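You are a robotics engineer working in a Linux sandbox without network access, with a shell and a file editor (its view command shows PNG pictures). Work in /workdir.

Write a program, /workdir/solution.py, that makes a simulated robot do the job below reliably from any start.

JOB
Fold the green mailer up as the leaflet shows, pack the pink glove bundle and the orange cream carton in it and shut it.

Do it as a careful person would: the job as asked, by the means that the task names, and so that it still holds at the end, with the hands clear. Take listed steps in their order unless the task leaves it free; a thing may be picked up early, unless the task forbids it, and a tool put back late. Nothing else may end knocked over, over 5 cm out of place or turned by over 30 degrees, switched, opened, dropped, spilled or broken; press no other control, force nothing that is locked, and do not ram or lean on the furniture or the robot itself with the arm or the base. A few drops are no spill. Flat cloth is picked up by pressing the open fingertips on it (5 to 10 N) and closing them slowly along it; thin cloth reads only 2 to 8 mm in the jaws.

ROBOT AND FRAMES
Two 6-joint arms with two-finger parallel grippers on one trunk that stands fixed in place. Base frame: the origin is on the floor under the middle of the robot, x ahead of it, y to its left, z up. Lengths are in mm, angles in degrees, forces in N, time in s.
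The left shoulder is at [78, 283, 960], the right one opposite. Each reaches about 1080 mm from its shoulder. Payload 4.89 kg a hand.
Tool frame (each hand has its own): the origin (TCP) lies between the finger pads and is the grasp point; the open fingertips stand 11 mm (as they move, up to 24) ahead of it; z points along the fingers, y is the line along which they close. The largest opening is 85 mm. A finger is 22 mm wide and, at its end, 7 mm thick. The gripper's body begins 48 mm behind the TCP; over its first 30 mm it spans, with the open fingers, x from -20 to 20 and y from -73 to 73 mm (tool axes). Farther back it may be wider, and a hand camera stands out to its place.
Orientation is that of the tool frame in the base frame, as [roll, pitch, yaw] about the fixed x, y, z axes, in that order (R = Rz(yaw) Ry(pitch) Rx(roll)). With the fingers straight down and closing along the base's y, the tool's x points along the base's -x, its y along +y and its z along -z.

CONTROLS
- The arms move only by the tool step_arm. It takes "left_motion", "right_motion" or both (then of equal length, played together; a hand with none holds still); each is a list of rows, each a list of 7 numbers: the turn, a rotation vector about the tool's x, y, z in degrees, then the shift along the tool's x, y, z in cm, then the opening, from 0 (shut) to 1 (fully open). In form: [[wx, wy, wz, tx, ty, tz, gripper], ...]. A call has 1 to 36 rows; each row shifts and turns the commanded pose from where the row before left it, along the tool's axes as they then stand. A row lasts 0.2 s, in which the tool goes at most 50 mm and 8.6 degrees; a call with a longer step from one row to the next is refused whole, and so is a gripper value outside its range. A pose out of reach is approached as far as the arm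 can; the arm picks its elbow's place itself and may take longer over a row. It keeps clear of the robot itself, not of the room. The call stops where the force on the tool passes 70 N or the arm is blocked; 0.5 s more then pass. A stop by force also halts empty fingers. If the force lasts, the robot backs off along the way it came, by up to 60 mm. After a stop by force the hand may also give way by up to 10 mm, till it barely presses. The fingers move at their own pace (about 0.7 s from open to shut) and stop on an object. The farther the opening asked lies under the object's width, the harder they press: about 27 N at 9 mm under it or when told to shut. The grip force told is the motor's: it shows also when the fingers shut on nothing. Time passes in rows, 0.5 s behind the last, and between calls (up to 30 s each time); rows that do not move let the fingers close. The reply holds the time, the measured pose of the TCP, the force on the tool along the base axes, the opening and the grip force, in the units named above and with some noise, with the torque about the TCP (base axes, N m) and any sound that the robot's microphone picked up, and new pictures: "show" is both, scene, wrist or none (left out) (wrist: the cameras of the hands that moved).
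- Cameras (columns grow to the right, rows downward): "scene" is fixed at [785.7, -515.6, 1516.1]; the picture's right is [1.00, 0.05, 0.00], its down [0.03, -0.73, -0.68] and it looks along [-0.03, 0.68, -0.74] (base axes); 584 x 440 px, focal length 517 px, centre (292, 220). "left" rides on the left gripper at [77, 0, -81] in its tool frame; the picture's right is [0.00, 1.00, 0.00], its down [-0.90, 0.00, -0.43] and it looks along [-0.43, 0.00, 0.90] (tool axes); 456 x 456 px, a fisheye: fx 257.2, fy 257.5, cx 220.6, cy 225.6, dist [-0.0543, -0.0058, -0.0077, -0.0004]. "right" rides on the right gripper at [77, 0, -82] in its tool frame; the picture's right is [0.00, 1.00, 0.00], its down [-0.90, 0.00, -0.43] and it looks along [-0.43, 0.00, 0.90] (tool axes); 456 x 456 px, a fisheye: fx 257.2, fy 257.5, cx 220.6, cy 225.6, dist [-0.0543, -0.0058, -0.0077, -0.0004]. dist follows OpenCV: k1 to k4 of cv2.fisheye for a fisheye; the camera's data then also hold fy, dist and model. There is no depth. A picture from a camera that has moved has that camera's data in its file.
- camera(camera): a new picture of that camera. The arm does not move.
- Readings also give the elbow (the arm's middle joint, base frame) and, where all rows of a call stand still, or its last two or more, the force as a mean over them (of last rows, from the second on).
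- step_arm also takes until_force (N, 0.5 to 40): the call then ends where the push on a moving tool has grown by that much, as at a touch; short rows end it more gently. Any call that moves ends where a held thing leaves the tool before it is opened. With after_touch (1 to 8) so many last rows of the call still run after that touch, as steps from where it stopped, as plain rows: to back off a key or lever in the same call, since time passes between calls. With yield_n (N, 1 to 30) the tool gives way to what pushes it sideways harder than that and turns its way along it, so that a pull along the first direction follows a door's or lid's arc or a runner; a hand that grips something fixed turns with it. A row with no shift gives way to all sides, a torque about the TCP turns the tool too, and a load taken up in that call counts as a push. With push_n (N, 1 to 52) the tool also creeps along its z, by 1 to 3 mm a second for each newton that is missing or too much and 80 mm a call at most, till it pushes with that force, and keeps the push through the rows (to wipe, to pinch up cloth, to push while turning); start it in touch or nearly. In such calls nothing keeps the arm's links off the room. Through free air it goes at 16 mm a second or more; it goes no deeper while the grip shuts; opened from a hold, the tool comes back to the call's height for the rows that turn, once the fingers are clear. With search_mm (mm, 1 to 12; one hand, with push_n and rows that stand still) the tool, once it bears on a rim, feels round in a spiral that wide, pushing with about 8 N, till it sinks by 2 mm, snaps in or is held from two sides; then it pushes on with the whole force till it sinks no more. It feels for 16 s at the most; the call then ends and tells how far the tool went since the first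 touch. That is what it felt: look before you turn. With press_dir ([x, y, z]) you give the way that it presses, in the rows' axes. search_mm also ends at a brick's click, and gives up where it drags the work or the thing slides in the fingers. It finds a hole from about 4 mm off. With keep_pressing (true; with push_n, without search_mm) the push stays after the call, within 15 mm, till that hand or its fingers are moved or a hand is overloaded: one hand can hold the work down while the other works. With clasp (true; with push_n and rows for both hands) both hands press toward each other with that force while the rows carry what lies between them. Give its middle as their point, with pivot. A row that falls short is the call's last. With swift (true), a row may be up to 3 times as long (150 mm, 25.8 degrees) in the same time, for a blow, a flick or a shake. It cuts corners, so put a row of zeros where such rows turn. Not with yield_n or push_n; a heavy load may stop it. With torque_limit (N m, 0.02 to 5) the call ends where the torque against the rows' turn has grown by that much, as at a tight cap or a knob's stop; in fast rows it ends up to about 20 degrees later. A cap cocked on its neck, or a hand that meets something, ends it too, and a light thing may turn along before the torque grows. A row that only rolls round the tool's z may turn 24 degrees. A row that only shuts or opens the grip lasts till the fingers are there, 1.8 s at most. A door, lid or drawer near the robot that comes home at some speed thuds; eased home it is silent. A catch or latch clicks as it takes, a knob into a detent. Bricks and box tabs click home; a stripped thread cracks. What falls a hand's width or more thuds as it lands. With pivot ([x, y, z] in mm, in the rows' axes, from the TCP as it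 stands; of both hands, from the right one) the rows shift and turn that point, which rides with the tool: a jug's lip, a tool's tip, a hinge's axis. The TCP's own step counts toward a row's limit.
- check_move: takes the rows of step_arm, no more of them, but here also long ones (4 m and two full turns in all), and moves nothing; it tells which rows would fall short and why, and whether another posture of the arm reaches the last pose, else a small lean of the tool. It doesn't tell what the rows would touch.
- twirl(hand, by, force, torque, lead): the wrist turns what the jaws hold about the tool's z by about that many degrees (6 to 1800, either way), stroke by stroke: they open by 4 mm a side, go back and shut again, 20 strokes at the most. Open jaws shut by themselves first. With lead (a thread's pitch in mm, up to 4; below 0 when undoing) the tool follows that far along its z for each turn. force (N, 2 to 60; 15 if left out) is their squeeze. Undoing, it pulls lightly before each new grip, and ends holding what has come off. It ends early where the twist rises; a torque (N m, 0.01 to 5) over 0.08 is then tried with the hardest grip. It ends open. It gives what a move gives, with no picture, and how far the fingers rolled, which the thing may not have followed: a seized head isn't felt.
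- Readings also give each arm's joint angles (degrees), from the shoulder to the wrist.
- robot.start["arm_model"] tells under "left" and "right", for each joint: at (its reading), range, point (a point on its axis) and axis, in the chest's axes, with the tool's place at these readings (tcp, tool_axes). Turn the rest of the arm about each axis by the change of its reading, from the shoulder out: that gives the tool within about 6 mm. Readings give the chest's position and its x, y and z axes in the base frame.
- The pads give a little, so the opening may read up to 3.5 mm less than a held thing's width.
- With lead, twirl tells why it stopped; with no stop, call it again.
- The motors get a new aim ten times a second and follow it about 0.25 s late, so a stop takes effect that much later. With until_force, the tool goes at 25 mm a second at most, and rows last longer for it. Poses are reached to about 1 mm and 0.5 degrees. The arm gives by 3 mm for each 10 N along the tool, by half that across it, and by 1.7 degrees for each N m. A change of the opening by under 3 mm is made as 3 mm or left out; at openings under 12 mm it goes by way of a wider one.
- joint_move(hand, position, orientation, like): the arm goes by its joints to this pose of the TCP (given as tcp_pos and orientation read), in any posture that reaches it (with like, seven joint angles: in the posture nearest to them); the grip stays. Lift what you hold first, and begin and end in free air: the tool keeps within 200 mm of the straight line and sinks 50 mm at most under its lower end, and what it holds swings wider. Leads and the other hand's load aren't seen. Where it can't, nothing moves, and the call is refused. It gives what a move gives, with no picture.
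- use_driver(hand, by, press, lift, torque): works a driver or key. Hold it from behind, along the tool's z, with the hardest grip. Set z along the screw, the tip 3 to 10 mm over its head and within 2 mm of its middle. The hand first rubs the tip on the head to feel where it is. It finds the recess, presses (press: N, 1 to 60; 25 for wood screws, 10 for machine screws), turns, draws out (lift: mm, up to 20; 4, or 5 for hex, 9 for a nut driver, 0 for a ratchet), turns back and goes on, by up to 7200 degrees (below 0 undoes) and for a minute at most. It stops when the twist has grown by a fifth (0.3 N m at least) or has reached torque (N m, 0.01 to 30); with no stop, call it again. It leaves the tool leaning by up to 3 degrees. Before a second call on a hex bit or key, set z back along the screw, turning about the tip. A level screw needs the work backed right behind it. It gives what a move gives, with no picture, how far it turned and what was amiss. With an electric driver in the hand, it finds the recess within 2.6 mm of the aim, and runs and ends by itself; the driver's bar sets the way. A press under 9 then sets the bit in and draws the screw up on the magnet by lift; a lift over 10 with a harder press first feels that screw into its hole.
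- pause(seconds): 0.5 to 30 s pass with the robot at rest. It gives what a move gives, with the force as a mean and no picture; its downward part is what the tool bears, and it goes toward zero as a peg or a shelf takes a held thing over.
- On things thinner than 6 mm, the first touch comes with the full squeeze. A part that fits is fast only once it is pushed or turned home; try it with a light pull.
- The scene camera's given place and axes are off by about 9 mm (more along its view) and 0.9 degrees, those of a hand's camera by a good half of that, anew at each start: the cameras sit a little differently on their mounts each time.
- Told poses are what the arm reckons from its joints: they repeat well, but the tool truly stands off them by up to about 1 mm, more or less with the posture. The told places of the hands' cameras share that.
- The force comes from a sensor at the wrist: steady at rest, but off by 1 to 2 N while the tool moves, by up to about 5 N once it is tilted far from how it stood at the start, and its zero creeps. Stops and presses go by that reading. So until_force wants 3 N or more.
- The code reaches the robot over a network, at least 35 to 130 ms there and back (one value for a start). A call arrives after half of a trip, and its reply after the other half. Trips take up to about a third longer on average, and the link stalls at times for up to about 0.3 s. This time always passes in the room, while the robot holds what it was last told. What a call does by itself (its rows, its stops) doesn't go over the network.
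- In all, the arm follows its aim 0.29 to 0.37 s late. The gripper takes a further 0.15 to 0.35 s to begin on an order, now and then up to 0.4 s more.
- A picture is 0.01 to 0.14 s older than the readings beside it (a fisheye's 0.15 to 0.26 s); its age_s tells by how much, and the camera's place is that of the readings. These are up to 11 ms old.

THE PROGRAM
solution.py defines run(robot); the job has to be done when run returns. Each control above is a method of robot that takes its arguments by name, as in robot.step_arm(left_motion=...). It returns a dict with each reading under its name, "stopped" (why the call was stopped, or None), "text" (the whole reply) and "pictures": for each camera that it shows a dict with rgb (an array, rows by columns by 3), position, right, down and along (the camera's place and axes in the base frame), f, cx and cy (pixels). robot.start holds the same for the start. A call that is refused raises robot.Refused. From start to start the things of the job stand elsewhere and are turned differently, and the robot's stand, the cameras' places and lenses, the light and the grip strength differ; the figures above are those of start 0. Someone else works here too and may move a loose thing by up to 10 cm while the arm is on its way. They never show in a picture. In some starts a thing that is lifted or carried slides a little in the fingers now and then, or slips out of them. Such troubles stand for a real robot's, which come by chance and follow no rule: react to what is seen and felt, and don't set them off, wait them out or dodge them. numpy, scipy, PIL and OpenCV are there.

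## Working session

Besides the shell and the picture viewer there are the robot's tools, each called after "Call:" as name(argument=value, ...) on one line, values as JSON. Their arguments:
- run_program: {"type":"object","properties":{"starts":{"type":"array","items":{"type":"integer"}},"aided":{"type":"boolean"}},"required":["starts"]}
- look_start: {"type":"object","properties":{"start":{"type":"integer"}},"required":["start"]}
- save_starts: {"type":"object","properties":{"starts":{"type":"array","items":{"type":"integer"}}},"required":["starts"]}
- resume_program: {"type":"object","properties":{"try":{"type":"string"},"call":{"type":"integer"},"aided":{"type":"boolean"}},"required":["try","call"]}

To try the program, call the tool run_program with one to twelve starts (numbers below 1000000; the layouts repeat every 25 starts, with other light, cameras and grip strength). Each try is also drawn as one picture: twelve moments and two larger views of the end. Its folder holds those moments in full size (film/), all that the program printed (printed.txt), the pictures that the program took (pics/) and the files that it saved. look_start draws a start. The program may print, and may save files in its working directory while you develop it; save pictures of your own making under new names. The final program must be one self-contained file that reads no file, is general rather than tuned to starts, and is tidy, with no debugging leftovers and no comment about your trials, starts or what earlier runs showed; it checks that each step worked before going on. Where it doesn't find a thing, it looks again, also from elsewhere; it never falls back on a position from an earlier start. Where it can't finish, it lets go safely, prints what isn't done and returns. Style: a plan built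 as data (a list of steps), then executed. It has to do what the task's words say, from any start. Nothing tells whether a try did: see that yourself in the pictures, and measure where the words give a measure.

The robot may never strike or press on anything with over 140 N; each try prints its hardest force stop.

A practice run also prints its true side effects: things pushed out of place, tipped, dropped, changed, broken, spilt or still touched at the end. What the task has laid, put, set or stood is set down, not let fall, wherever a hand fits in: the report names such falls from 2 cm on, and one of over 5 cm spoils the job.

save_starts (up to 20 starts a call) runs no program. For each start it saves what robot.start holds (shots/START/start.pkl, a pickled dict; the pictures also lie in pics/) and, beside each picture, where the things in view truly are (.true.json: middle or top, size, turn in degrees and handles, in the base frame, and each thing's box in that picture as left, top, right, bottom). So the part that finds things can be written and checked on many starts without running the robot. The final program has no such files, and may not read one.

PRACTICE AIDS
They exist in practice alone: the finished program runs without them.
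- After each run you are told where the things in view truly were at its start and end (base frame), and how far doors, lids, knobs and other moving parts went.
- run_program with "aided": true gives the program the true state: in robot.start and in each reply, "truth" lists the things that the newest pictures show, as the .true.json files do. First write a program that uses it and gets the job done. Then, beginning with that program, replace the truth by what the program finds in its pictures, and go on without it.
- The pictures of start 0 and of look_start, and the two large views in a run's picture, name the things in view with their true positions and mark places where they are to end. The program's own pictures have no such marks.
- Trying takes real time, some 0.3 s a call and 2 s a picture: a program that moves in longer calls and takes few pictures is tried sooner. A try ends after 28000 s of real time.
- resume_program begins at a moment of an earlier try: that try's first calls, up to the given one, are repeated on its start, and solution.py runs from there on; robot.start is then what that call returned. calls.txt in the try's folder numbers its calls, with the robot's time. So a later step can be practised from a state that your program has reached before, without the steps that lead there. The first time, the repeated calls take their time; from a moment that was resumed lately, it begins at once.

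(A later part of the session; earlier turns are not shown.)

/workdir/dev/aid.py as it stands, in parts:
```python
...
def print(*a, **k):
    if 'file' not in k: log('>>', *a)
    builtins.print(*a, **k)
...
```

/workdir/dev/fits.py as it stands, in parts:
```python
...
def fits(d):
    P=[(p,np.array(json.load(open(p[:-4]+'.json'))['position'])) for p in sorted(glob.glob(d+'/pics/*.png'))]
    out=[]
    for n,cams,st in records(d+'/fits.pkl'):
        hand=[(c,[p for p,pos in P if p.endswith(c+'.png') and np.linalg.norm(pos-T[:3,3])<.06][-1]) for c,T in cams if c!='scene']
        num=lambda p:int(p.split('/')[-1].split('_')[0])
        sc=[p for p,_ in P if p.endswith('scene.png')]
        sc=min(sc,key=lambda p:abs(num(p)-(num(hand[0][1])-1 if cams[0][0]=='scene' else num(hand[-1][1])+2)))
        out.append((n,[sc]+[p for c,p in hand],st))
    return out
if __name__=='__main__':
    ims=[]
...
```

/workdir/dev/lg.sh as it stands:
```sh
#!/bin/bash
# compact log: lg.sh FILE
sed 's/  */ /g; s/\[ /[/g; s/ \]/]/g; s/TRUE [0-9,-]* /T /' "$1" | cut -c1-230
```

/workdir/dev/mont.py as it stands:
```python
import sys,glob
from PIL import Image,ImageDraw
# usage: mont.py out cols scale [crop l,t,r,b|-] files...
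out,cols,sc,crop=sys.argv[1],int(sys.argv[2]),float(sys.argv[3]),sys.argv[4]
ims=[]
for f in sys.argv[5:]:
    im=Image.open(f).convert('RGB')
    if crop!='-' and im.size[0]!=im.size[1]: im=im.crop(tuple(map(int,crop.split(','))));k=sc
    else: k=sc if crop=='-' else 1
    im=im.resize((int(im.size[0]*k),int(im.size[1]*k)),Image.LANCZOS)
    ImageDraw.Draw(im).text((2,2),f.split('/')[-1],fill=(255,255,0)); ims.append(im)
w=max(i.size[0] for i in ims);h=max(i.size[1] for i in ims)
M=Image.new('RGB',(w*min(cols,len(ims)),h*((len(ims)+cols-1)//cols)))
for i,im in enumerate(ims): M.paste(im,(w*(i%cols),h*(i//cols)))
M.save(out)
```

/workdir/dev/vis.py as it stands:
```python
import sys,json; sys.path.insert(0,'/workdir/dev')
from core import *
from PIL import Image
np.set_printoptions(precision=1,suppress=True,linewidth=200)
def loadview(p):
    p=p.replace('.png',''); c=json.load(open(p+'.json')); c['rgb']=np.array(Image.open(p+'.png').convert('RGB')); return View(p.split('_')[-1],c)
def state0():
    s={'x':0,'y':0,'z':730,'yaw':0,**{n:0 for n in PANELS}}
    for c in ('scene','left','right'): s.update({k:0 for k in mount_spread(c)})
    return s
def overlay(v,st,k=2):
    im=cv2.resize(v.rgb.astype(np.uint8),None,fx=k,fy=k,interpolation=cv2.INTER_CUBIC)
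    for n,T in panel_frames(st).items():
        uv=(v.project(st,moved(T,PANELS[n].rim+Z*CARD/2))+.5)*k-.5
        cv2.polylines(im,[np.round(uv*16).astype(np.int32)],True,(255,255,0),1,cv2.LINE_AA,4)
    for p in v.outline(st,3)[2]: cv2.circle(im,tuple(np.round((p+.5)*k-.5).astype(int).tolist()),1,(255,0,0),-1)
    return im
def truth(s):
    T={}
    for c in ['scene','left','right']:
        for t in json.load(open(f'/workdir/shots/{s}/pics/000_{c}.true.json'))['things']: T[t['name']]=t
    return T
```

```bash
cd /workdir; dev/lg.sh runs/026_start4/log.txt | sed 's/misfit/m/; s/ e\[0. 0. 0.\]//' | head -52; dev/lg.sh runs/026_start22/log.txt | head -14
```

```text
[16] seen 751.7,133.3,728.7 y49.2 m 0.001 0.001 0.002 0.004 0.002 0.003 0.000 T y49 t0 
== [16] t=27 #0 find the mailer and the tray
edge 45 n.p 436 tray [1018.6 -167.6 732.7] [109.2 289.]
[20] seen 751.5,133.2,728.7 y49.3 m 0.000 0.002 0.001 T y49 t0 
 [24] stopped stopped in row 3 (left hand): the held thing left the tool; the commanded pose is now the measured one
[29] seen 668.7,64.5,728.7 y40.1 m 0.000 0.003 0.000 T y40 t0 
[33] seen 669.4,64.9,728.7 y40.1 m 0.000 0.004 0.000 T y40 t0 
[37] seen 669.1,64.9,728.7 y40.1 m 0.000 0.003 0.000 T y40 t0 
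[39] holding l p[22.4 45. 25.1] F[-4.7 6.1 31.] w0.0 oF[-0.1 -0.9 0.6] [-0.7 0.3 -2.4] 
[41] front r p[-39.5 -43. 60.7] e[-0.9 -1.2 1.2] F[-1.2 -1.1 2.] w0.0 oF[-4.3 6.4 30.6] 
[49] seen 670.0,64.6,728.7 y40.0 fw=79.4 m 0.000 0.001 0.007 T y40 t0 fw=79
== [49] t=105 #1 raise the front wall
[53] seen 669.7,64.4,728.7 y40.1 fw=78.3 m 0.000 0.001 0.003 T y40 t0 fw=79
[56] pinched r p[-68.1 -45.6 57.1] e[-0. -1.7 -0.4] F[-1.1 -0.9 1.7] w3.2 oF[0.7 -0.7 -0.3] 
[62] seen 644.5,167.1,728.7 y-0.2 fw=77.9 m 0.001 0.002 0.009 T y0 t0 fw=78
== [62] t=128 #2 slide the mailer to where both hands reach it
[65] tipped r p[-67.4 -59.6 89.2] e[1.6 -0.6 -0.3] F[0.3 -2. 0.4] w2.8 oF[0.7 0.9 0.6] T y0 t12 fw=75 row=2
[73] seen 644.4,166.0,728.7 y-0.8 bw=12.0 fw=71.8 m 0.023 0.013 0.069 T y0 t7 fw=78 llw=3
[75] holding r p[-13.8 -9.7 28.2] F[-1.1 -5.6 25.6] w0.0 oF[0.7 0.9 -1.] [3.1 -1.2 -1.5] 
[78] back 90 l p[54.1 132.2 141.] e[-0.3 0. 0.4] F[2.1 0.8 0.2] w16.4 oF[-1.1 -5.5 25.4] T y-1 t0 bw=82 fw=78 llw=13 l=7
[80] pinched l p[55.8 69.8 166.] e[-0.7 -0.1 0.9] F[2.8 0.6 0.5] w3.2 oF[-0.9 -5.1 25.3] 
[84] back 137 l p[-63.8 70.9 114.7] e[-0.6 0.9 1.7] F[0.9 0.7 3.8] w3.2 oF[0.3 -1.7 0.8] T y-1 t0 bw=135 fw=78 llw=2 l=3
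[89] seen 644.8,166.3,728.7 y-1.3 fw=77.4 bw=87.3 m 0.001 0.018 0.003 T y-1 t0 bw=87 llw=2
== [89] t=199 #3 raise the back wall
[92] right back ear pushed r p[25.5 -73.3 42.6] e[0.3 -0.2 -0.5] F[0.3 -2.9 0.7] w0.0 oF[1.7 1.2 3.] T y-1 t0 bw=86 fw=78 llw=2 rbe=157
[98] seen 644.2,166.4,728.7 y-1.3 rbe=106.7 fw=77.6 bw=87.2 m 0.001 0.016 0.002 T y-1 t0 bw=87 rbe=92
== [98] t=227 #4 fold in the right back ear
[105] seen 644.2,167.5,728.7 y-0.5 fw=77.9 bw=79.1 m 0.001 0.004 0.003 T y0 t0 fw=78 llw=5 rbe=92
[108] pinched r p[-68.8 -43.6 56.7] e[-0.3 0.3 -0.8] F[1.6 -2. 1.7] w2.8 oF[1.2 1. -0.4] 
[112] seen 643.6,167.0,728.7 y-0.6 fw=86.9 bw=77.5 m 0.002 0.004 0.009 T y-1 t0 bw=77 fw=87 llw=5 rbe=92
[115] left front ear pushed l p[-32.7 75.8 42.7] e[1. -0.1 -0.6] F[2.2 1.1 -0.6] w0.0 oF[-1.8 -2.1 0.9] T y0 t0 bw=76 fw=87 lfe=158 llw=5 rbe=92
[121] seen 643.9,167.4,728.7 y-0.4 lfe=88.0 fw=87.4 bw=75.3 m 0.002 0.004 0.008 T y0 t0 bw=75 fw=87 lfe=94 llw=5 rbe=92
== [121] t=270 #5 fold in the left front ear
[128] seen 643.2,167.3,728.7 y-0.5 fw=78.8 bw=75.4 m 0.001 0.003 0.001 T y0 t0 fw=79 lfe=94 llw=5 rbe=92
[131] pinched l p[-67. 42.9 56.8] e[0.6 -1. -0.8] F[0.7 1.3 0.] w2.8 oF[0.5 -1.3 0.7] 
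[135] seen 643.2,167.8,728.7 y-0.9 fw=86.4 bw=75.2 m 0.000 0.009 0.002 T y-1 t0 bw=74 fw=87 lfe=94 rbe=92
[138] right front ear pushed r p[-34.3 -75.3 42.7] e[-0.3 0.5 -0.8] F[1.5 -2. 0.8] w0.0 oF[-0.6 0.3 -0.5] T y-1 t0 bw=74 fw=87 lfe=94 rbe=92 rfe=161
[144] seen 643.0,167.5,728.7 y-0.7 rfe=93.3 fw=86.7 bw=74.0 m 0.001 0.010 0.001 T y-1 t0 bw=73 fw=87 lfe=94 rbe=92 rfe=96
== [144] t=311 #6 fold in the right front ear
[151] seen 642.7,167.8,728.7 y-0.7 fw=79.1 bw=73.9 m 0.042 0.003 0.020 T y-1 t0 fw=79 lfe=94 llw=5 rbe=92
[154] pinched r p[101.7 -69.5 156.7] e[-0.3 0.5 -2.] F[0.6 -2.8 2.] w2.8 oF[1.2 0.9 -1.] 
[158] seen 640.6,168.5,728.7 y-0.5 fw=78.0 bw=86.6 m 0.027 0.005 0.066 T y-1 t0 bw=85 lfe=94 llw=5 rbe=92 rfe=96
[161] left back ear pushed l p[25.7 73.4 43.] e[0.1 0.4 -0.4] F[-1.3 1.7 -0.4] w0.0 oF[1.4 -3. 1.2] T y-1 t0 bw=85 fw=79 lbe=154 lfe=94 llw=5 l=2 rbe=92
[167] seen 640.0,168.4,728.7 y-0.6 lbe=101.3 fw=77.8 bw=86.5 m 0.026 0.003 0.069 T y-1 t0 bw=85 lbe=92 lfe=94 llw=5 rbe=92 rfe=96
== [167] t=354 #7 fold in the left back ear
[170] tipped r p[67.8 -98.1 184.3] e[0.2 0.2 -1.6] F[0.6 -2.6 0.8] w2.8 oF[0.3 1.1 -0.1] T y0 t11 bw=79 lfe=94 llw=5 rbe=92 rfe=96
[178] squeeze l p[-14.6 85.5 47.3] e[0.4 0.5 -1.7] F[0.5 0.3 -0.8] w9.2 oF[0.3 -3.6 0.7] T y-1 t0 bw=85 fw=80 lbe=90 lfe=90 liw=112 llw=5 low=90 lwt=68 l=2 rbe=92
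[183] pressed l p[18. 84.7 40.3] F[-1.7 0.3 34.6] w10.0 oF[1.9 -1. -2.1] T y-1 t0 bw=89 fw=82 lbe=90 lfe=90 liw=110 llw=5 low=90 lwt=69 l=-2 rbe=92 rfe=96
XX [185] roll_side:1090 [14.5 85.5 126.2] [68.1 -70.2 163.8]
>> Could not roll the left side over: the tabs of the left wall did not click home
[196] seen 639.2,166.0,728.7 y-2.7 fw=79.2 bw=79.1 m 0.021 0.232 0.004 T y-3 t0 lbe=90 lfe=88 liw=68 llw=5 low=51 lwt=37 rbe=92 rfe=96
[202] seen 639.4,166.3,728.7 y-2.8 low=51.5 lwt=16.2 liw=89.9 fw=79.0 bw=79.2 m 0.000 0.004 0.001 T y-3 t0 lbe=90 lfe=88 liw=68 llw=5 low=51 lwt=37 rbe=92 rfe=96
[16] seen 483.7,-318.0,728.8 y6.3 misfit 0.001 0.001 0.001 0.004 0.003 0.003 0.001 T y6 t0 
== [16] t=27 #0 find the mailer and the tray
edge 0 n.p 341 tray [542.2 -628.5 732.8] [111. 303.]
[20] seen 484.1,-318.1,728.8 y6.4 misfit 0.001 1.000 0.003 T y6 t0 
 [24] stopped stopped in row 3 (right hand): the held thing left the tool; the commanded pose is now the measured one
[29] seen 437.7,-319.2,728.8 y-7.9 misfit 0.001 1.000 0.003 T y-8 t0 
[33] seen 438.3,-320.1,728.8 y-7.9 misfit 0.001 1.000 0.004 T y-8 t0 
 [37] stopped stopped in row 3 (right hand): the held thing left the tool; the commanded pose is now the measured one
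[42] seen 431.3,-319.1,728.8 y-9.3 misfit 0.001 1.000 0.003 T y-9 t0 
[46] seen 431.5,-319.4,728.8 y-9.3 misfit 0.001 1.000 0.004 T y-9 t0 
 [50] stopped stopped in row 3 (right hand): the held thing left the tool; the commanded pose is now the measured one
[55] seen 430.2,-319.1,728.8 y-9.4 misfit 0.000 1.000 0.003 T y-9 t0 
[59] seen 430.5,-319.6,728.8 y-9.4 misfit 0.001 1.000 0.003 T y-9 t0 
 [63] stopped stopped in row 3 (right hand): the held thing left the tool; the commanded pose is now the measured one
```

```bash
cd /workdir; for r in 022_start14 023_start14; do dev/lg.sh runs/$r/log.txt | grep -E 'squeeze|press|click|lean|snug|ease' | sed 's/ e\[0. 0. 0.\]//' | head -12; echo; done; dev/lg.sh runs/026_start17/log.txt | grep -E 'squeeze|press|click' | head -3; ls runs/026_start4/pics | grep png | sed -n '126,135p' | tr '\n' ' '; grep -c camera <(head -183 runs/026_start4/calls.txt)
```

```text
[189] squeeze r p[-15.7 -84.9 47.2] e[-0.7 0.1 -1.8] F[-0.7 0.7 0.1] w9.4 oF[2.9 -2.7 3.5] T y1 t0 bw=85 fw=81 lbe=92 l=2 rbe=90 rfe=90 riw=111 row=90 rwt=69
[193] leaning r p[16.7 -84.8 52.9] e[-0.8 0.2 -0.8] F[-2.3 0.4 0.1] w16.6 oF[3. -4.7 4.7] T y1 t0 bw=89 fw=81 lbe=92 rbe=90 rfe=90 riw=115 row=90 rwt=60
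[195] snug r p[16.5 -84.4 52.9] e[-1. 0.6 -0.8] F[-1.9 0.7 -0.8] w10.4 oF[3. -4.9 4.8] 1.0 T y1 t0 bw=89 fw=81 lbe=92 rbe=90 rfe=90 riw=118 row=90 rwt=60
[202] pressed r p[16.1 -84.3 39.5] F[-2.9 0.2 14.4] w10.4 oF[2.4 -5.3 4.] [0.1, 0.49, 0.14] T y1 t0 bw=89 fw=82 lbe=92 rbe=90 rfe=90 riw=108 row=90 rwt=71
 [203] heard: click, click
[205] pressed r p[16.2 -83.8 37.3] F[-3.3 1.3 28.3] w10.4 oF[2.4 -5.2 3.2] [0.05, 0.98, 0.06] T y1 t0 bw=89 fw=83 lbe=92 rbe=90 rfe=90 riw=96 row=90 rwt=84
[210] eased r p[16.1 -85.1 53.4] F[-0.7 -1. -0.7] w30.2 oF[1.5 -2.1 3.1] T y0 t0 bw=89 fw=88 lbe=92 l=-2 rbe=90 rfe=90 riw=94 row=90 rwt=85

[235] squeeze l p[-16.2 84.8 48.9] e[-1.2 -0.2 -0.1] F[-0.3 0. 1.6] w9.7 oF[-3.3 1.7 2.5] T y0 t0 bw=88 fw=88 lbe=90 lfe=90 liw=106 llw=6 low=90 lwt=75 rwt=85
 [239] heard: click, click
[240] pressed l p[16.4 84.6 36.9] F[4.8 -2.1 33.9] w10.4 oF[-4.1 3.3 2.5] T y0 t0 bw=89 fw=89 lbe=90 lfe=90 liw=86 llw=6 low=90 lwt=95 rwt=85

[174] squeeze l p[-14.8 85.1 48.4] e[0.2 0.1 -0.6] F[0.6 -2.8 -0.4] w9.2 oF[-1. -0.3 0.9] T y-3 t0 bw=85 fw=80 lbe=90 lfe=90 liw=112 llw=5 low=90 lwt=68 l=2 rbe=92
[179] pressed l p[17.4 85. 39.1] e[0. 0. 0.] F[0.2 -2. 34.] w9.6 oF[0.3 0.9 0.9] T y-3 t0 bw=88 fw=82 lbe=90 lfe=90 liw=109 llw=5 low=90 lwt=71 rbe=92
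>> Could not roll the left side over: the tabs of the left wall did not click home
306_left.png 316_scene.png 317_left.png 318_right.png 319_scene.png 320_left.png 321_right.png 322_scene.png 323_left.png 324_right.png 75
```

```bash
cd /workdir; dev/lg.sh runs/026_start4/log.txt | sed 's/misfit/m/; s/ e\[0. 0. 0.\]//' | sed -n '53,58p'; cat dev/fits.py | head -30; cat > dev/pic.py <<'E'
import sys,glob,re
# pic.py RUN CALL... -> picture files of these camera calls
def pic(run,call):
    calls=[l.split() for l in open(run+'/calls.txt') if l[0].isdigit()]; cams=[int(c[0]) for c in calls if c[-1]=='camera']
    F=sorted(glob.glob(run+'/pics/*.png'),key=lambda f:int(f.split('/')[-1].split('_')[0])); F=[f for f in F if '/000_' not in f]
    return F[cams.index(call)-len(cams)]
if __name__=='__main__': print(*[pic(sys.argv[1],int(c)) for c in sys.argv[2:]])
E
C=$(grep squeeze runs/026_start4/log.txt | sed -n 2p | grep -o '^\[[0-9]*' | tr -d '['); python3 dev/mont.py tmp/m.png 4 1 - $(python3 dev/pic.py runs/026_start4 178 183 201 $C)
```

```text
[206] seen 639.6,166.4,728.7 y-2.8 fw=78.4 bw=79.3 m 0.048 0.004 0.023 T y-3 t0 fw=79 lbe=90 lfe=88 liw=68 llw=5 low=51 lwt=37 rbe=92
[209] pinched r p[87.7 -69.5 160.9] e[0.9 0.5 -1.4] F[0.4 -3.5 0.6] w2.8 oF[2.1 1. -1.3] 
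[213] seen 636.7,166.5,728.7 y-2.6 fw=77.6 bw=86.4 m 0.027 0.005 0.070 T y-3 t0 bw=85 lbe=90 lfe=88 liw=68 llw=5 low=51 lwt=37 rbe=92 rfe=96
[217] squeeze l p[-13.6 87.8 55.] e[1.4 2.8 6.] F[-3.7 7.7 12.5] w62.8 oF[1.7 -5.3 2.2] T y-2 t0 bw=86 fw=79 lbe=90 lfe=88 liw=72 llw=5 low=64 lwt=27 rbe=92
XX [217] roll_side:1079 [-13.6 87.8 55.] [67.8 -70.4 164.8]
>> Could not roll the left side over: the left wall is not doubled over between the fingers
# usage: fits.py RUNDIR [call numbers...] -> tmp/a.png overlay of the program's fits
import sys,glob,pickle; sys.path.insert(0,'/workdir/dev')
from vis import *
def records(p):
    out=[]
    with open(p,'rb') as f:
        while True:
            try: out.append(pickle.load(f))
            except EOFError: return out
def fits(d):
    P=[(p,np.array(json.load(open(p[:-4]+'.json'))['position'])) for p in sorted(glob.glob(d+'/pics/*.png'))]
    out=[]
    for n,cams,st in records(d+'/fits.pkl'):
        hand=[(c,[p for p,pos in P if p.endswith(c+'.png') and np.linalg.norm(pos-T[:3,3])<.06][-1]) for c,T in cams if c!='scene']
        num=lambda p:int(p.split('/')[-1].split('_')[0])
        sc=[p for p,_ in P if p.endswith('scene.png')]
        sc=min(sc,key=lambda p:abs(num(p)-(num(hand[0][1])-1 if cams[0][0]=='scene' else num(hand[-1][1])+2)))
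        out.append((n,[sc]+[p for c,p in hand],st))
    return out
if __name__=='__main__':
    ims=[]
    for n,ps,st in fits(sys.argv[1]):
        if len(sys.argv)>2 and str(n) not in sys.argv[2:]: continue
        for p in ps:
            v=loadview(p); k=1.5 if v.camera=='scene' else 1.15; im=overlay(v,st,k)
            if v.camera=='scene':
                u,w=(v.project(st,mailer_frame(st)[:3,3]+40*Z)*k).astype(int); u=np.clip(u,262,im.shape[1]-262); w=np.clip(w,262,im.shape[0]-262); im=im[w-262:w+262,u-262:u+262]
            im=im[:524,:524].copy(); cv2.putText(im,f'{n} '+p.split('/')[-1],(4,14),0,.45,(255,255,255)); ims.append(im)
    ims+=[ims[0]*0]*(-len(ims)%3)
    Image.fromarray(np.vstack([np.hstack(ims[i:i+3]) for i in range(0,len(ims),3)])).save('/workdir/tmp/a.png')
```

View /workdir/tmp/m.png

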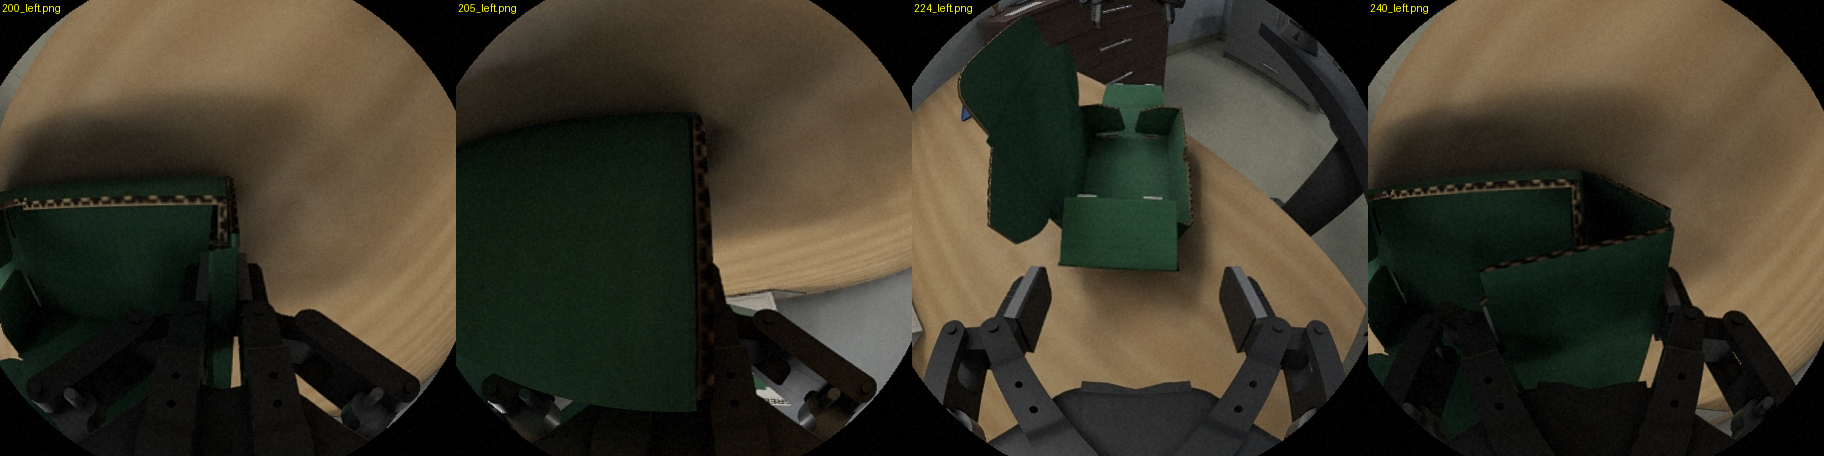

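```bash
cd /workdir && ls && wc -l src/*
```

```text
__pycache__
bak
dev
pics
runs
shots
solution.py
src
start0
tmp
  101 src/10_geometry.py
   78 src/20_model.py
  268 src/30_vision.py
  172 src/40_motion.py
  223 src/50_bench.py
  309 src/60_steps.py
  198 src/70_packing.py
   68 src/80_plan.py
 1417 total
```

```bash
cd /workdir && cat src/10_geometry.py src/20_model.py src/40_motion.py
```

```text
"""Fold a roll-end mailer from its flat blank, pack the two goods in it and shut it.

Lengths are in mm, angles in degrees and poses are 4 x 4 matrices. The mailer's frame lies on the
table under the middle of its floor, with x toward the lid, y to the left and z up.
"""
import re
from contextlib import suppress
from itertools import islice, product

import cv2
import numpy as np
from scipy.optimize import least_squares
from scipy.spatial.transform import Rotation

X, Y, Z = np.eye(3)
SIDE = {"left": 1, "right": -1}
OTHER = {"left": "right", "right": "left"}


class Failed(Exception):
    """A step did not come out as it should."""


# ---------------------------------------------------------------- geometry

def unit(vector):
    vector = np.asarray(vector, float)
    return vector / (np.linalg.norm(vector, axis=-1, keepdims=True) + 1e-12)


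def cos(angle):
    return np.cos(np.radians(angle))


def sin(angle):
    return np.sin(np.radians(angle))


def bearing(vector):
    return np.degrees(np.arctan2(vector[1], vector[0]))


def heading(angle):
    return np.array([cos(angle), sin(angle), 0.0])


def wrapped(angle, period=360):
    return (angle + period / 2) % period - period / 2


def frame(axes, origin):
    pose = np.eye(4)
    pose[:3, :3], pose[:3, 3] = axes, origin
    return pose


def shift(vector):
    return frame(np.eye(3), vector)


def spin(axis, angle):
    return cv2.Rodrigues(np.radians(angle) * np.asarray(axis, float))[0]


def turn(axis, angle, about=(0, 0, 0)):
    axes = spin(axis, angle)
    return frame(axes, about - axes @ np.asarray(about, float))


def inverse(pose):
    return frame(pose[:3, :3].T, -pose[:3, :3].T @ pose[:3, 3])


def moved(pose, points):
    return np.asarray(points, float) @ pose[:3, :3].T + pose[:3, 3]


def twist(a, b):
    """The rotation vector from pose a to pose b, in a's axes."""
    return Rotation.from_matrix(a[:3, :3].T @ b[:3, :3]).as_rotvec(degrees=True)


def blend(a, b, share):
    return frame(a[:3, :3] @ spin(twist(a, b), share), a[:3, 3] + share * (b[:3, 3] - a[:3, 3]))


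def gap(a, b):
    """The distance and the angle between two poses."""
    return np.linalg.norm(a[:3, 3] - b[:3, 3]), np.linalg.norm(twist(a, b))


def clearance(points, others):
    """The least distance, seen from above, between two sets of points."""
    return np.linalg.norm(np.atleast_2d(points)[:, None, :2] - others[:, :2], axis=2).min()


def steps(start, end, size):
    """Even steps of at most that size, without the start and with the end."""
    return np.linspace(start, end, 1 + max(1, int(np.ceil(abs(end - start) / size))))[1:]


# ---------------------------------------------------------------- the mailer's shape

CARD = 2.7          # thickness of the board; creases turn about its middle
HALF_DEPTH = 56.5   # from the middle of the floor to the creases of the front and the back wall
HALF_WIDTH = 88.3   # and to the creases of the side walls
WALL = 63.0         # height of the walls
SIDE_PARTS = ("outer wall", "wall top", "inner wall")


class Panel:
    """A stiff piece of the blank as it lies flat: its outline and the crease it hangs on."""

    def __init__(self, outline, parent=None, crease=(0, 0), outward=X):
        self.parent = parent
        self.crease = np.array([*crease, CARD / 2])
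        self.outward = outward
        self.axis = np.cross(outward, Z)
        corners = np.array(outline, float)
        if cv2.contourArea(corners.astype(np.float32), oriented=True) < 0:
            corners = corners[::-1]
        rim, marks, normals = [], [], []
        for a, b in zip(corners, np.roll(corners, -1, axis=0)):
            count = int(np.ceil(np.linalg.norm(b - a) / 5))
            rim += [a + (b - a) * i / count for i in range(0, count, 3)]
            marks += [a + (b - a) * (i + 0.5) / count for i in range(count)]
            normals += [unit([b[1] - a[1], a[0] - b[0]])] * count
        self.rim, self.marks, self.normals = (np.pad(v, ((0, 0), (0, 1))) for v in (rim, marks, normals))


def blank_panels():
    """All panels by name, each after its parent."""
    def both_y(half):
        return half + [(x, -y) for x, y in reversed(half)]

    def both_x(half):
        return half + [(-x, y) for x, y in reversed(half)]

    d, w, rim = HALF_DEPTH, HALF_WIDTH, HALF_DEPTH + WALL
    flap = [(229.1, 72.5), (265.3, 72.3), (273.5, 70.1), (280.5, 65), (285, 57.5), (285.8, 48.8)]
    ear = [(60, 85), (117.4, 85), (115.6, 112), (101.4, 137), (63, 137), (60, 133)]
    wing = [(121.5, 77), (126.7, 92.9), (134.2, 104.1), (146.7, 116.2), (168.4, 130.8), (203.9, 130.7), (222.9, 77)]
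    panels = {
        "floor": Panel(both_y([(-d, w), (d, w)])),
        "front wall": Panel(both_y([(9 - rim, 3), (-rim, 9), (-rim, 85), (-d, 85)]), "floor", (-d, 0), -X),
        "back wall": Panel(both_y([(d, 85), (rim, 85)]), "floor", (d, 0), X),
        "lid": Panel(both_y([(rim, 77), (229.1, 77)]), "back wall", (rim, 0), X),
        "tuck flap": Panel(both_y(flap), "lid", (229.1, 0), X),
    }
    for side, s in SIDE.items():
        for name, parent, crease, outline in (
                ("front ear", "front wall", (-d, 85), [(-x, y) for x, y in ear]),
                ("back ear", "back wall", (d, 85), ear),
                ("lid wing", "lid", (rim, 77), wing),
                ("outer wall", "floor", (0, w), both_x([(57.9, w), (57.9, 151.4)])),
                ("wall top", f"{side} outer wall", (0, 151.4), both_x([(54, 151.4), (53.8, 158.1)])),
                ("inner wall", f"{side} wall top", (0, 158.1), both_x([(53.8, 158.1), (50.8, 218.6)]))):
            panels[f"{side} {name}"] = Panel(np.multiply(outline, (1, s)), parent, np.multiply(crease, (1, s)), s * Y)
    return panels


PANELS = blank_panels()


def mailer_frame(state):
    return frame(spin(Z, state["yaw"]), (state["x"], state["y"], state["z"]))


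def panel_frames(state):
    """For each panel, the pose that takes it from the flat blank to its place in the room."""
    frames = {}
    for name, panel in PANELS.items():
        if panel.parent is None:
            frames[name] = mailer_frame(state)
        else:
            frames[name] = frames[panel.parent] @ turn(panel.axis, state[name], panel.crease)
    return frames


# ---------------------------------------------------------------- moving

WIDE = 85.0                 # the largest opening
FINGER = (11.0, 7.5)        # half the width and the thickness of a finger


def tip_length(opening):
    """How far the fingertips stand ahead of the TCP; they swing on links."""
    return np.sqrt(57.5 ** 2 - (opening / 2 - 5.5) ** 2) - 33.0


def pointing(azimuth, lean, roll=0):
    """Tool axes with the fingers `lean` off straight down toward `azimuth`; at roll 0 the camera is on top."""
    return spin(Z, azimuth) @ spin(Y, -lean) @ np.diag([1.0, -1, -1]) @ spin(Z, roll)


def tips_at(point, axes, opening=0):
    """The tool pose that has the middle of the fingertips at this point."""
    return frame(axes, point - tip_length(opening) * axes[:, 2])


def tips_on(point, normal, axes, opening=0):
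    """The tool pose in which the fingertips just touch a plane, over this point of it."""
    bulk = abs(normal @ axes[:, :2]) @ (FINGER[0], FINGER[1] + opening / 2)
    return tips_at(point + bulk * normal, axes, opening)


def backed(pose, distance):
    return pose @ shift(-distance * Z)


def raised(pose, height):
    return shift(height * Z) @ pose


def subdivided(paths, pace, swing):
    """Fill in equally long lists of poses, so that no step is longer than `pace` or turns more than `swing`."""
    filled = [[path[0]] for path in paths]
    for i in range(1, len(paths[0])):
        size = max(max(np.divide(gap(path[i - 1], path[i]), (pace, swing))) for path in paths)
        for path, fine in zip(paths, filled):
            fine += [blend(path[i - 1], path[i], share) for share in steps(0, 1, 1 / max(size - 1e-6, 1))]
    return filled


class Arm:
    """The kinematics of one arm, to tell beforehand whether it can follow a path."""

    def __init__(self, start, hand):
        model = start["arm_model"][hand]
        self.real = np.linalg.norm(model["axis"], axis=1) > 0.5
        self.rest, self.points, self.limits = (np.array(model[k])[self.real] for k in ("at", "point", "range"))
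        self.axes = unit(model["axis"])[self.real]
        self.chest = frame(np.transpose(start["chest axes"]), start["chest position"])
        self.tool = frame(np.transpose(model["tool_axes"]), model["tcp"])
        self.base = moved(self.chest, self.points[0])

    def forward(self, joints):
        """The tool's pose, and each joint's point and axis."""
        pose, points, axes = self.chest, [], []
        for point, axis, angle in zip(self.points, self.axes, joints - self.rest):
            points.append(moved(pose, point))
            axes.append(pose[:3, :3] @ axis)
            pose = pose @ turn(axis, angle, point)
        return pose @ self.tool, np.array(points), np.array(axes)

    def follow(self, joints, path, margin=4):
        """The joint angles at the end of the path, or None if it leaves the arm's range."""
        for goal in subdivided([path], 60, 15)[0]:
            for _ in range(12):
                pose, points, axes = self.forward(joints)
                error = np.r_[goal[:3, 3] - pose[:3, 3], 200 * pose[:3, :3] @ np.radians(twist(pose, goal))]
                if np.linalg.norm(error) < 1:
                    break
                slopes = np.c_[np.cross(axes, pose[:3, 3] - points), 200 * axes]
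                change = np.degrees(np.linalg.solve(slopes @ slopes.T + 25 * np.eye(len(joints)), slopes @ error))
                joints = joints + change / max(1, abs(change).max() / 10)
            else:
                return None
            if (joints < self.limits[:, 0] + margin).any() or (joints > self.limits[:, 1] - margin).any():
                return None
        return joints


class Hands:
    """Both hands, moved through poses in the base frame."""

    def __init__(self, robot):
        self.robot, self.reply = robot, robot.start
        self.arms = {hand: Arm(robot.start, hand) for hand in SIDE}
        self.aim = {hand: self.pose(hand) for hand in SIDE}
        self.opening = dict.fromkeys(SIDE, WIDE)
        self.sunk = set()   # hands whose commanded pose has crept ahead in a press
        self.heard = ""

    def pose(self, hand):
        axes = Rotation.from_euler("xyz", self.reply[f"{hand}_orientation"], degrees=True).as_matrix()
        return frame(axes, self.reply[f"{hand}_tcp_pos"])

    def force(self, hand):
        return np.array(self.reply[f"{hand}_ft_force"])

    def width(self, hand):
        return self.reply[f"{hand}_grip_width"]

    def holds(self, hand):
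        return self.reply[f"{hand}_grasp_force"] > 6 and self.width(hand) > 1

    def can(self, hand, path):
        arm = self.arms[hand]
        return arm.follow(np.array(self.reply[f"{hand}_joint angles"])[arm.real], [self.aim[hand], *path]) is not None

    def move(self, paths, openings=None, pace=45, swing=8.4, rest=0, laden=False, **options):
        """Play the hands' paths together. Tells whether a touch that was asked for ended them."""
        self.opening.update(openings or {})
        self.sunk.update(paths if "push_n" in options else ())
        count = max(len(path) for path in paths.values())
        whole = [[self.aim[hand], *path] for hand, path in paths.items()]
        fine = subdivided([path + path[-1:] * (1 + count + rest - len(path)) for path in whole], pace, swing)
        while len(fine[0]) > 1:
            pieces = {hand: path[:37] for hand, path in zip(paths, fine)}
            rows = {f"{hand}_motion": [
                np.r_[twist(a, b), (inverse(a) @ b)[:3, 3] / 10, self.opening[hand] / WIDE].round(6).tolist()
                for a, b in zip(piece, piece[1:])] for hand, piece in pieces.items()}
            self.reply = self.robot.step_arm(**rows, **options)
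            self.heard += self.reply["text"]
            stopped = self.reply["stopped"]
            astray = any(max(gap(pieces[hand][-1], self.pose(hand))) > 15 for hand in set(pieces) - self.sunk)
            for hand, piece in pieces.items():
                self.aim[hand] = self.pose(hand) if stopped or astray or hand in self.sunk else piece[-1]
                if "push_n" not in options and piece[-1][2, 3] - piece[0][2, 3] > 25:
                    self.sunk.discard(hand)
            if stopped and "left the tool" in stopped and not laden:
                row = int(re.search(r"\d+|$", stopped).group() or 1)
                fine = subdivided([[self.aim[hand], *path[row:]] for hand, path in zip(paths, fine)], pace, swing)
            elif stopped and "until_force" in options:
                return True
            elif stopped or astray:
                raise Failed(stopped or "a hand fell short of its aim")
            else:
                fine = [path[36:] for path in fine]
        return False

    def go(self, hand, path, opening=None, **options):
        return self.move({hand: path}, None if opening is None else {hand: opening}, **options)

    def grip(self, hand, opening):
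        if opening != self.opening[hand]:
            self.go(hand, [], opening, rest=3)

    def press(self, hand, force, path=(), **options):
        """Push straight down with this force."""
        self.go(hand, list(path), push_n=force, press_dir=(-self.aim[hand][2, :3]).tolist(), **options)

    def route(self, hand, goal, height=0):
        """A path through free air, no lower than `height`, on which the wrist turns the way that it can."""
        start = self.aim[hand]
        up, over = (raised(pose, max(0, height - pose[2, 3])) for pose in (start, goal))
        middle = (up[:3, 3] + over[:3, 3]) / 2
        unwound = frame(pointing(bearing(self.arms[hand].base - middle), 0), middle)
        for path in ([up, over, goal], [up, unwound, over, goal]):
            if self.can(hand, path):
                return path
        return None

    def travel(self, hand, goal, height=0, opening=None, **options):
        path = self.route(hand, goal, height)
        if path is None:
            raise Failed(f"the {hand} hand cannot reach its next place")
        self.go(hand, path, opening, **options)
```

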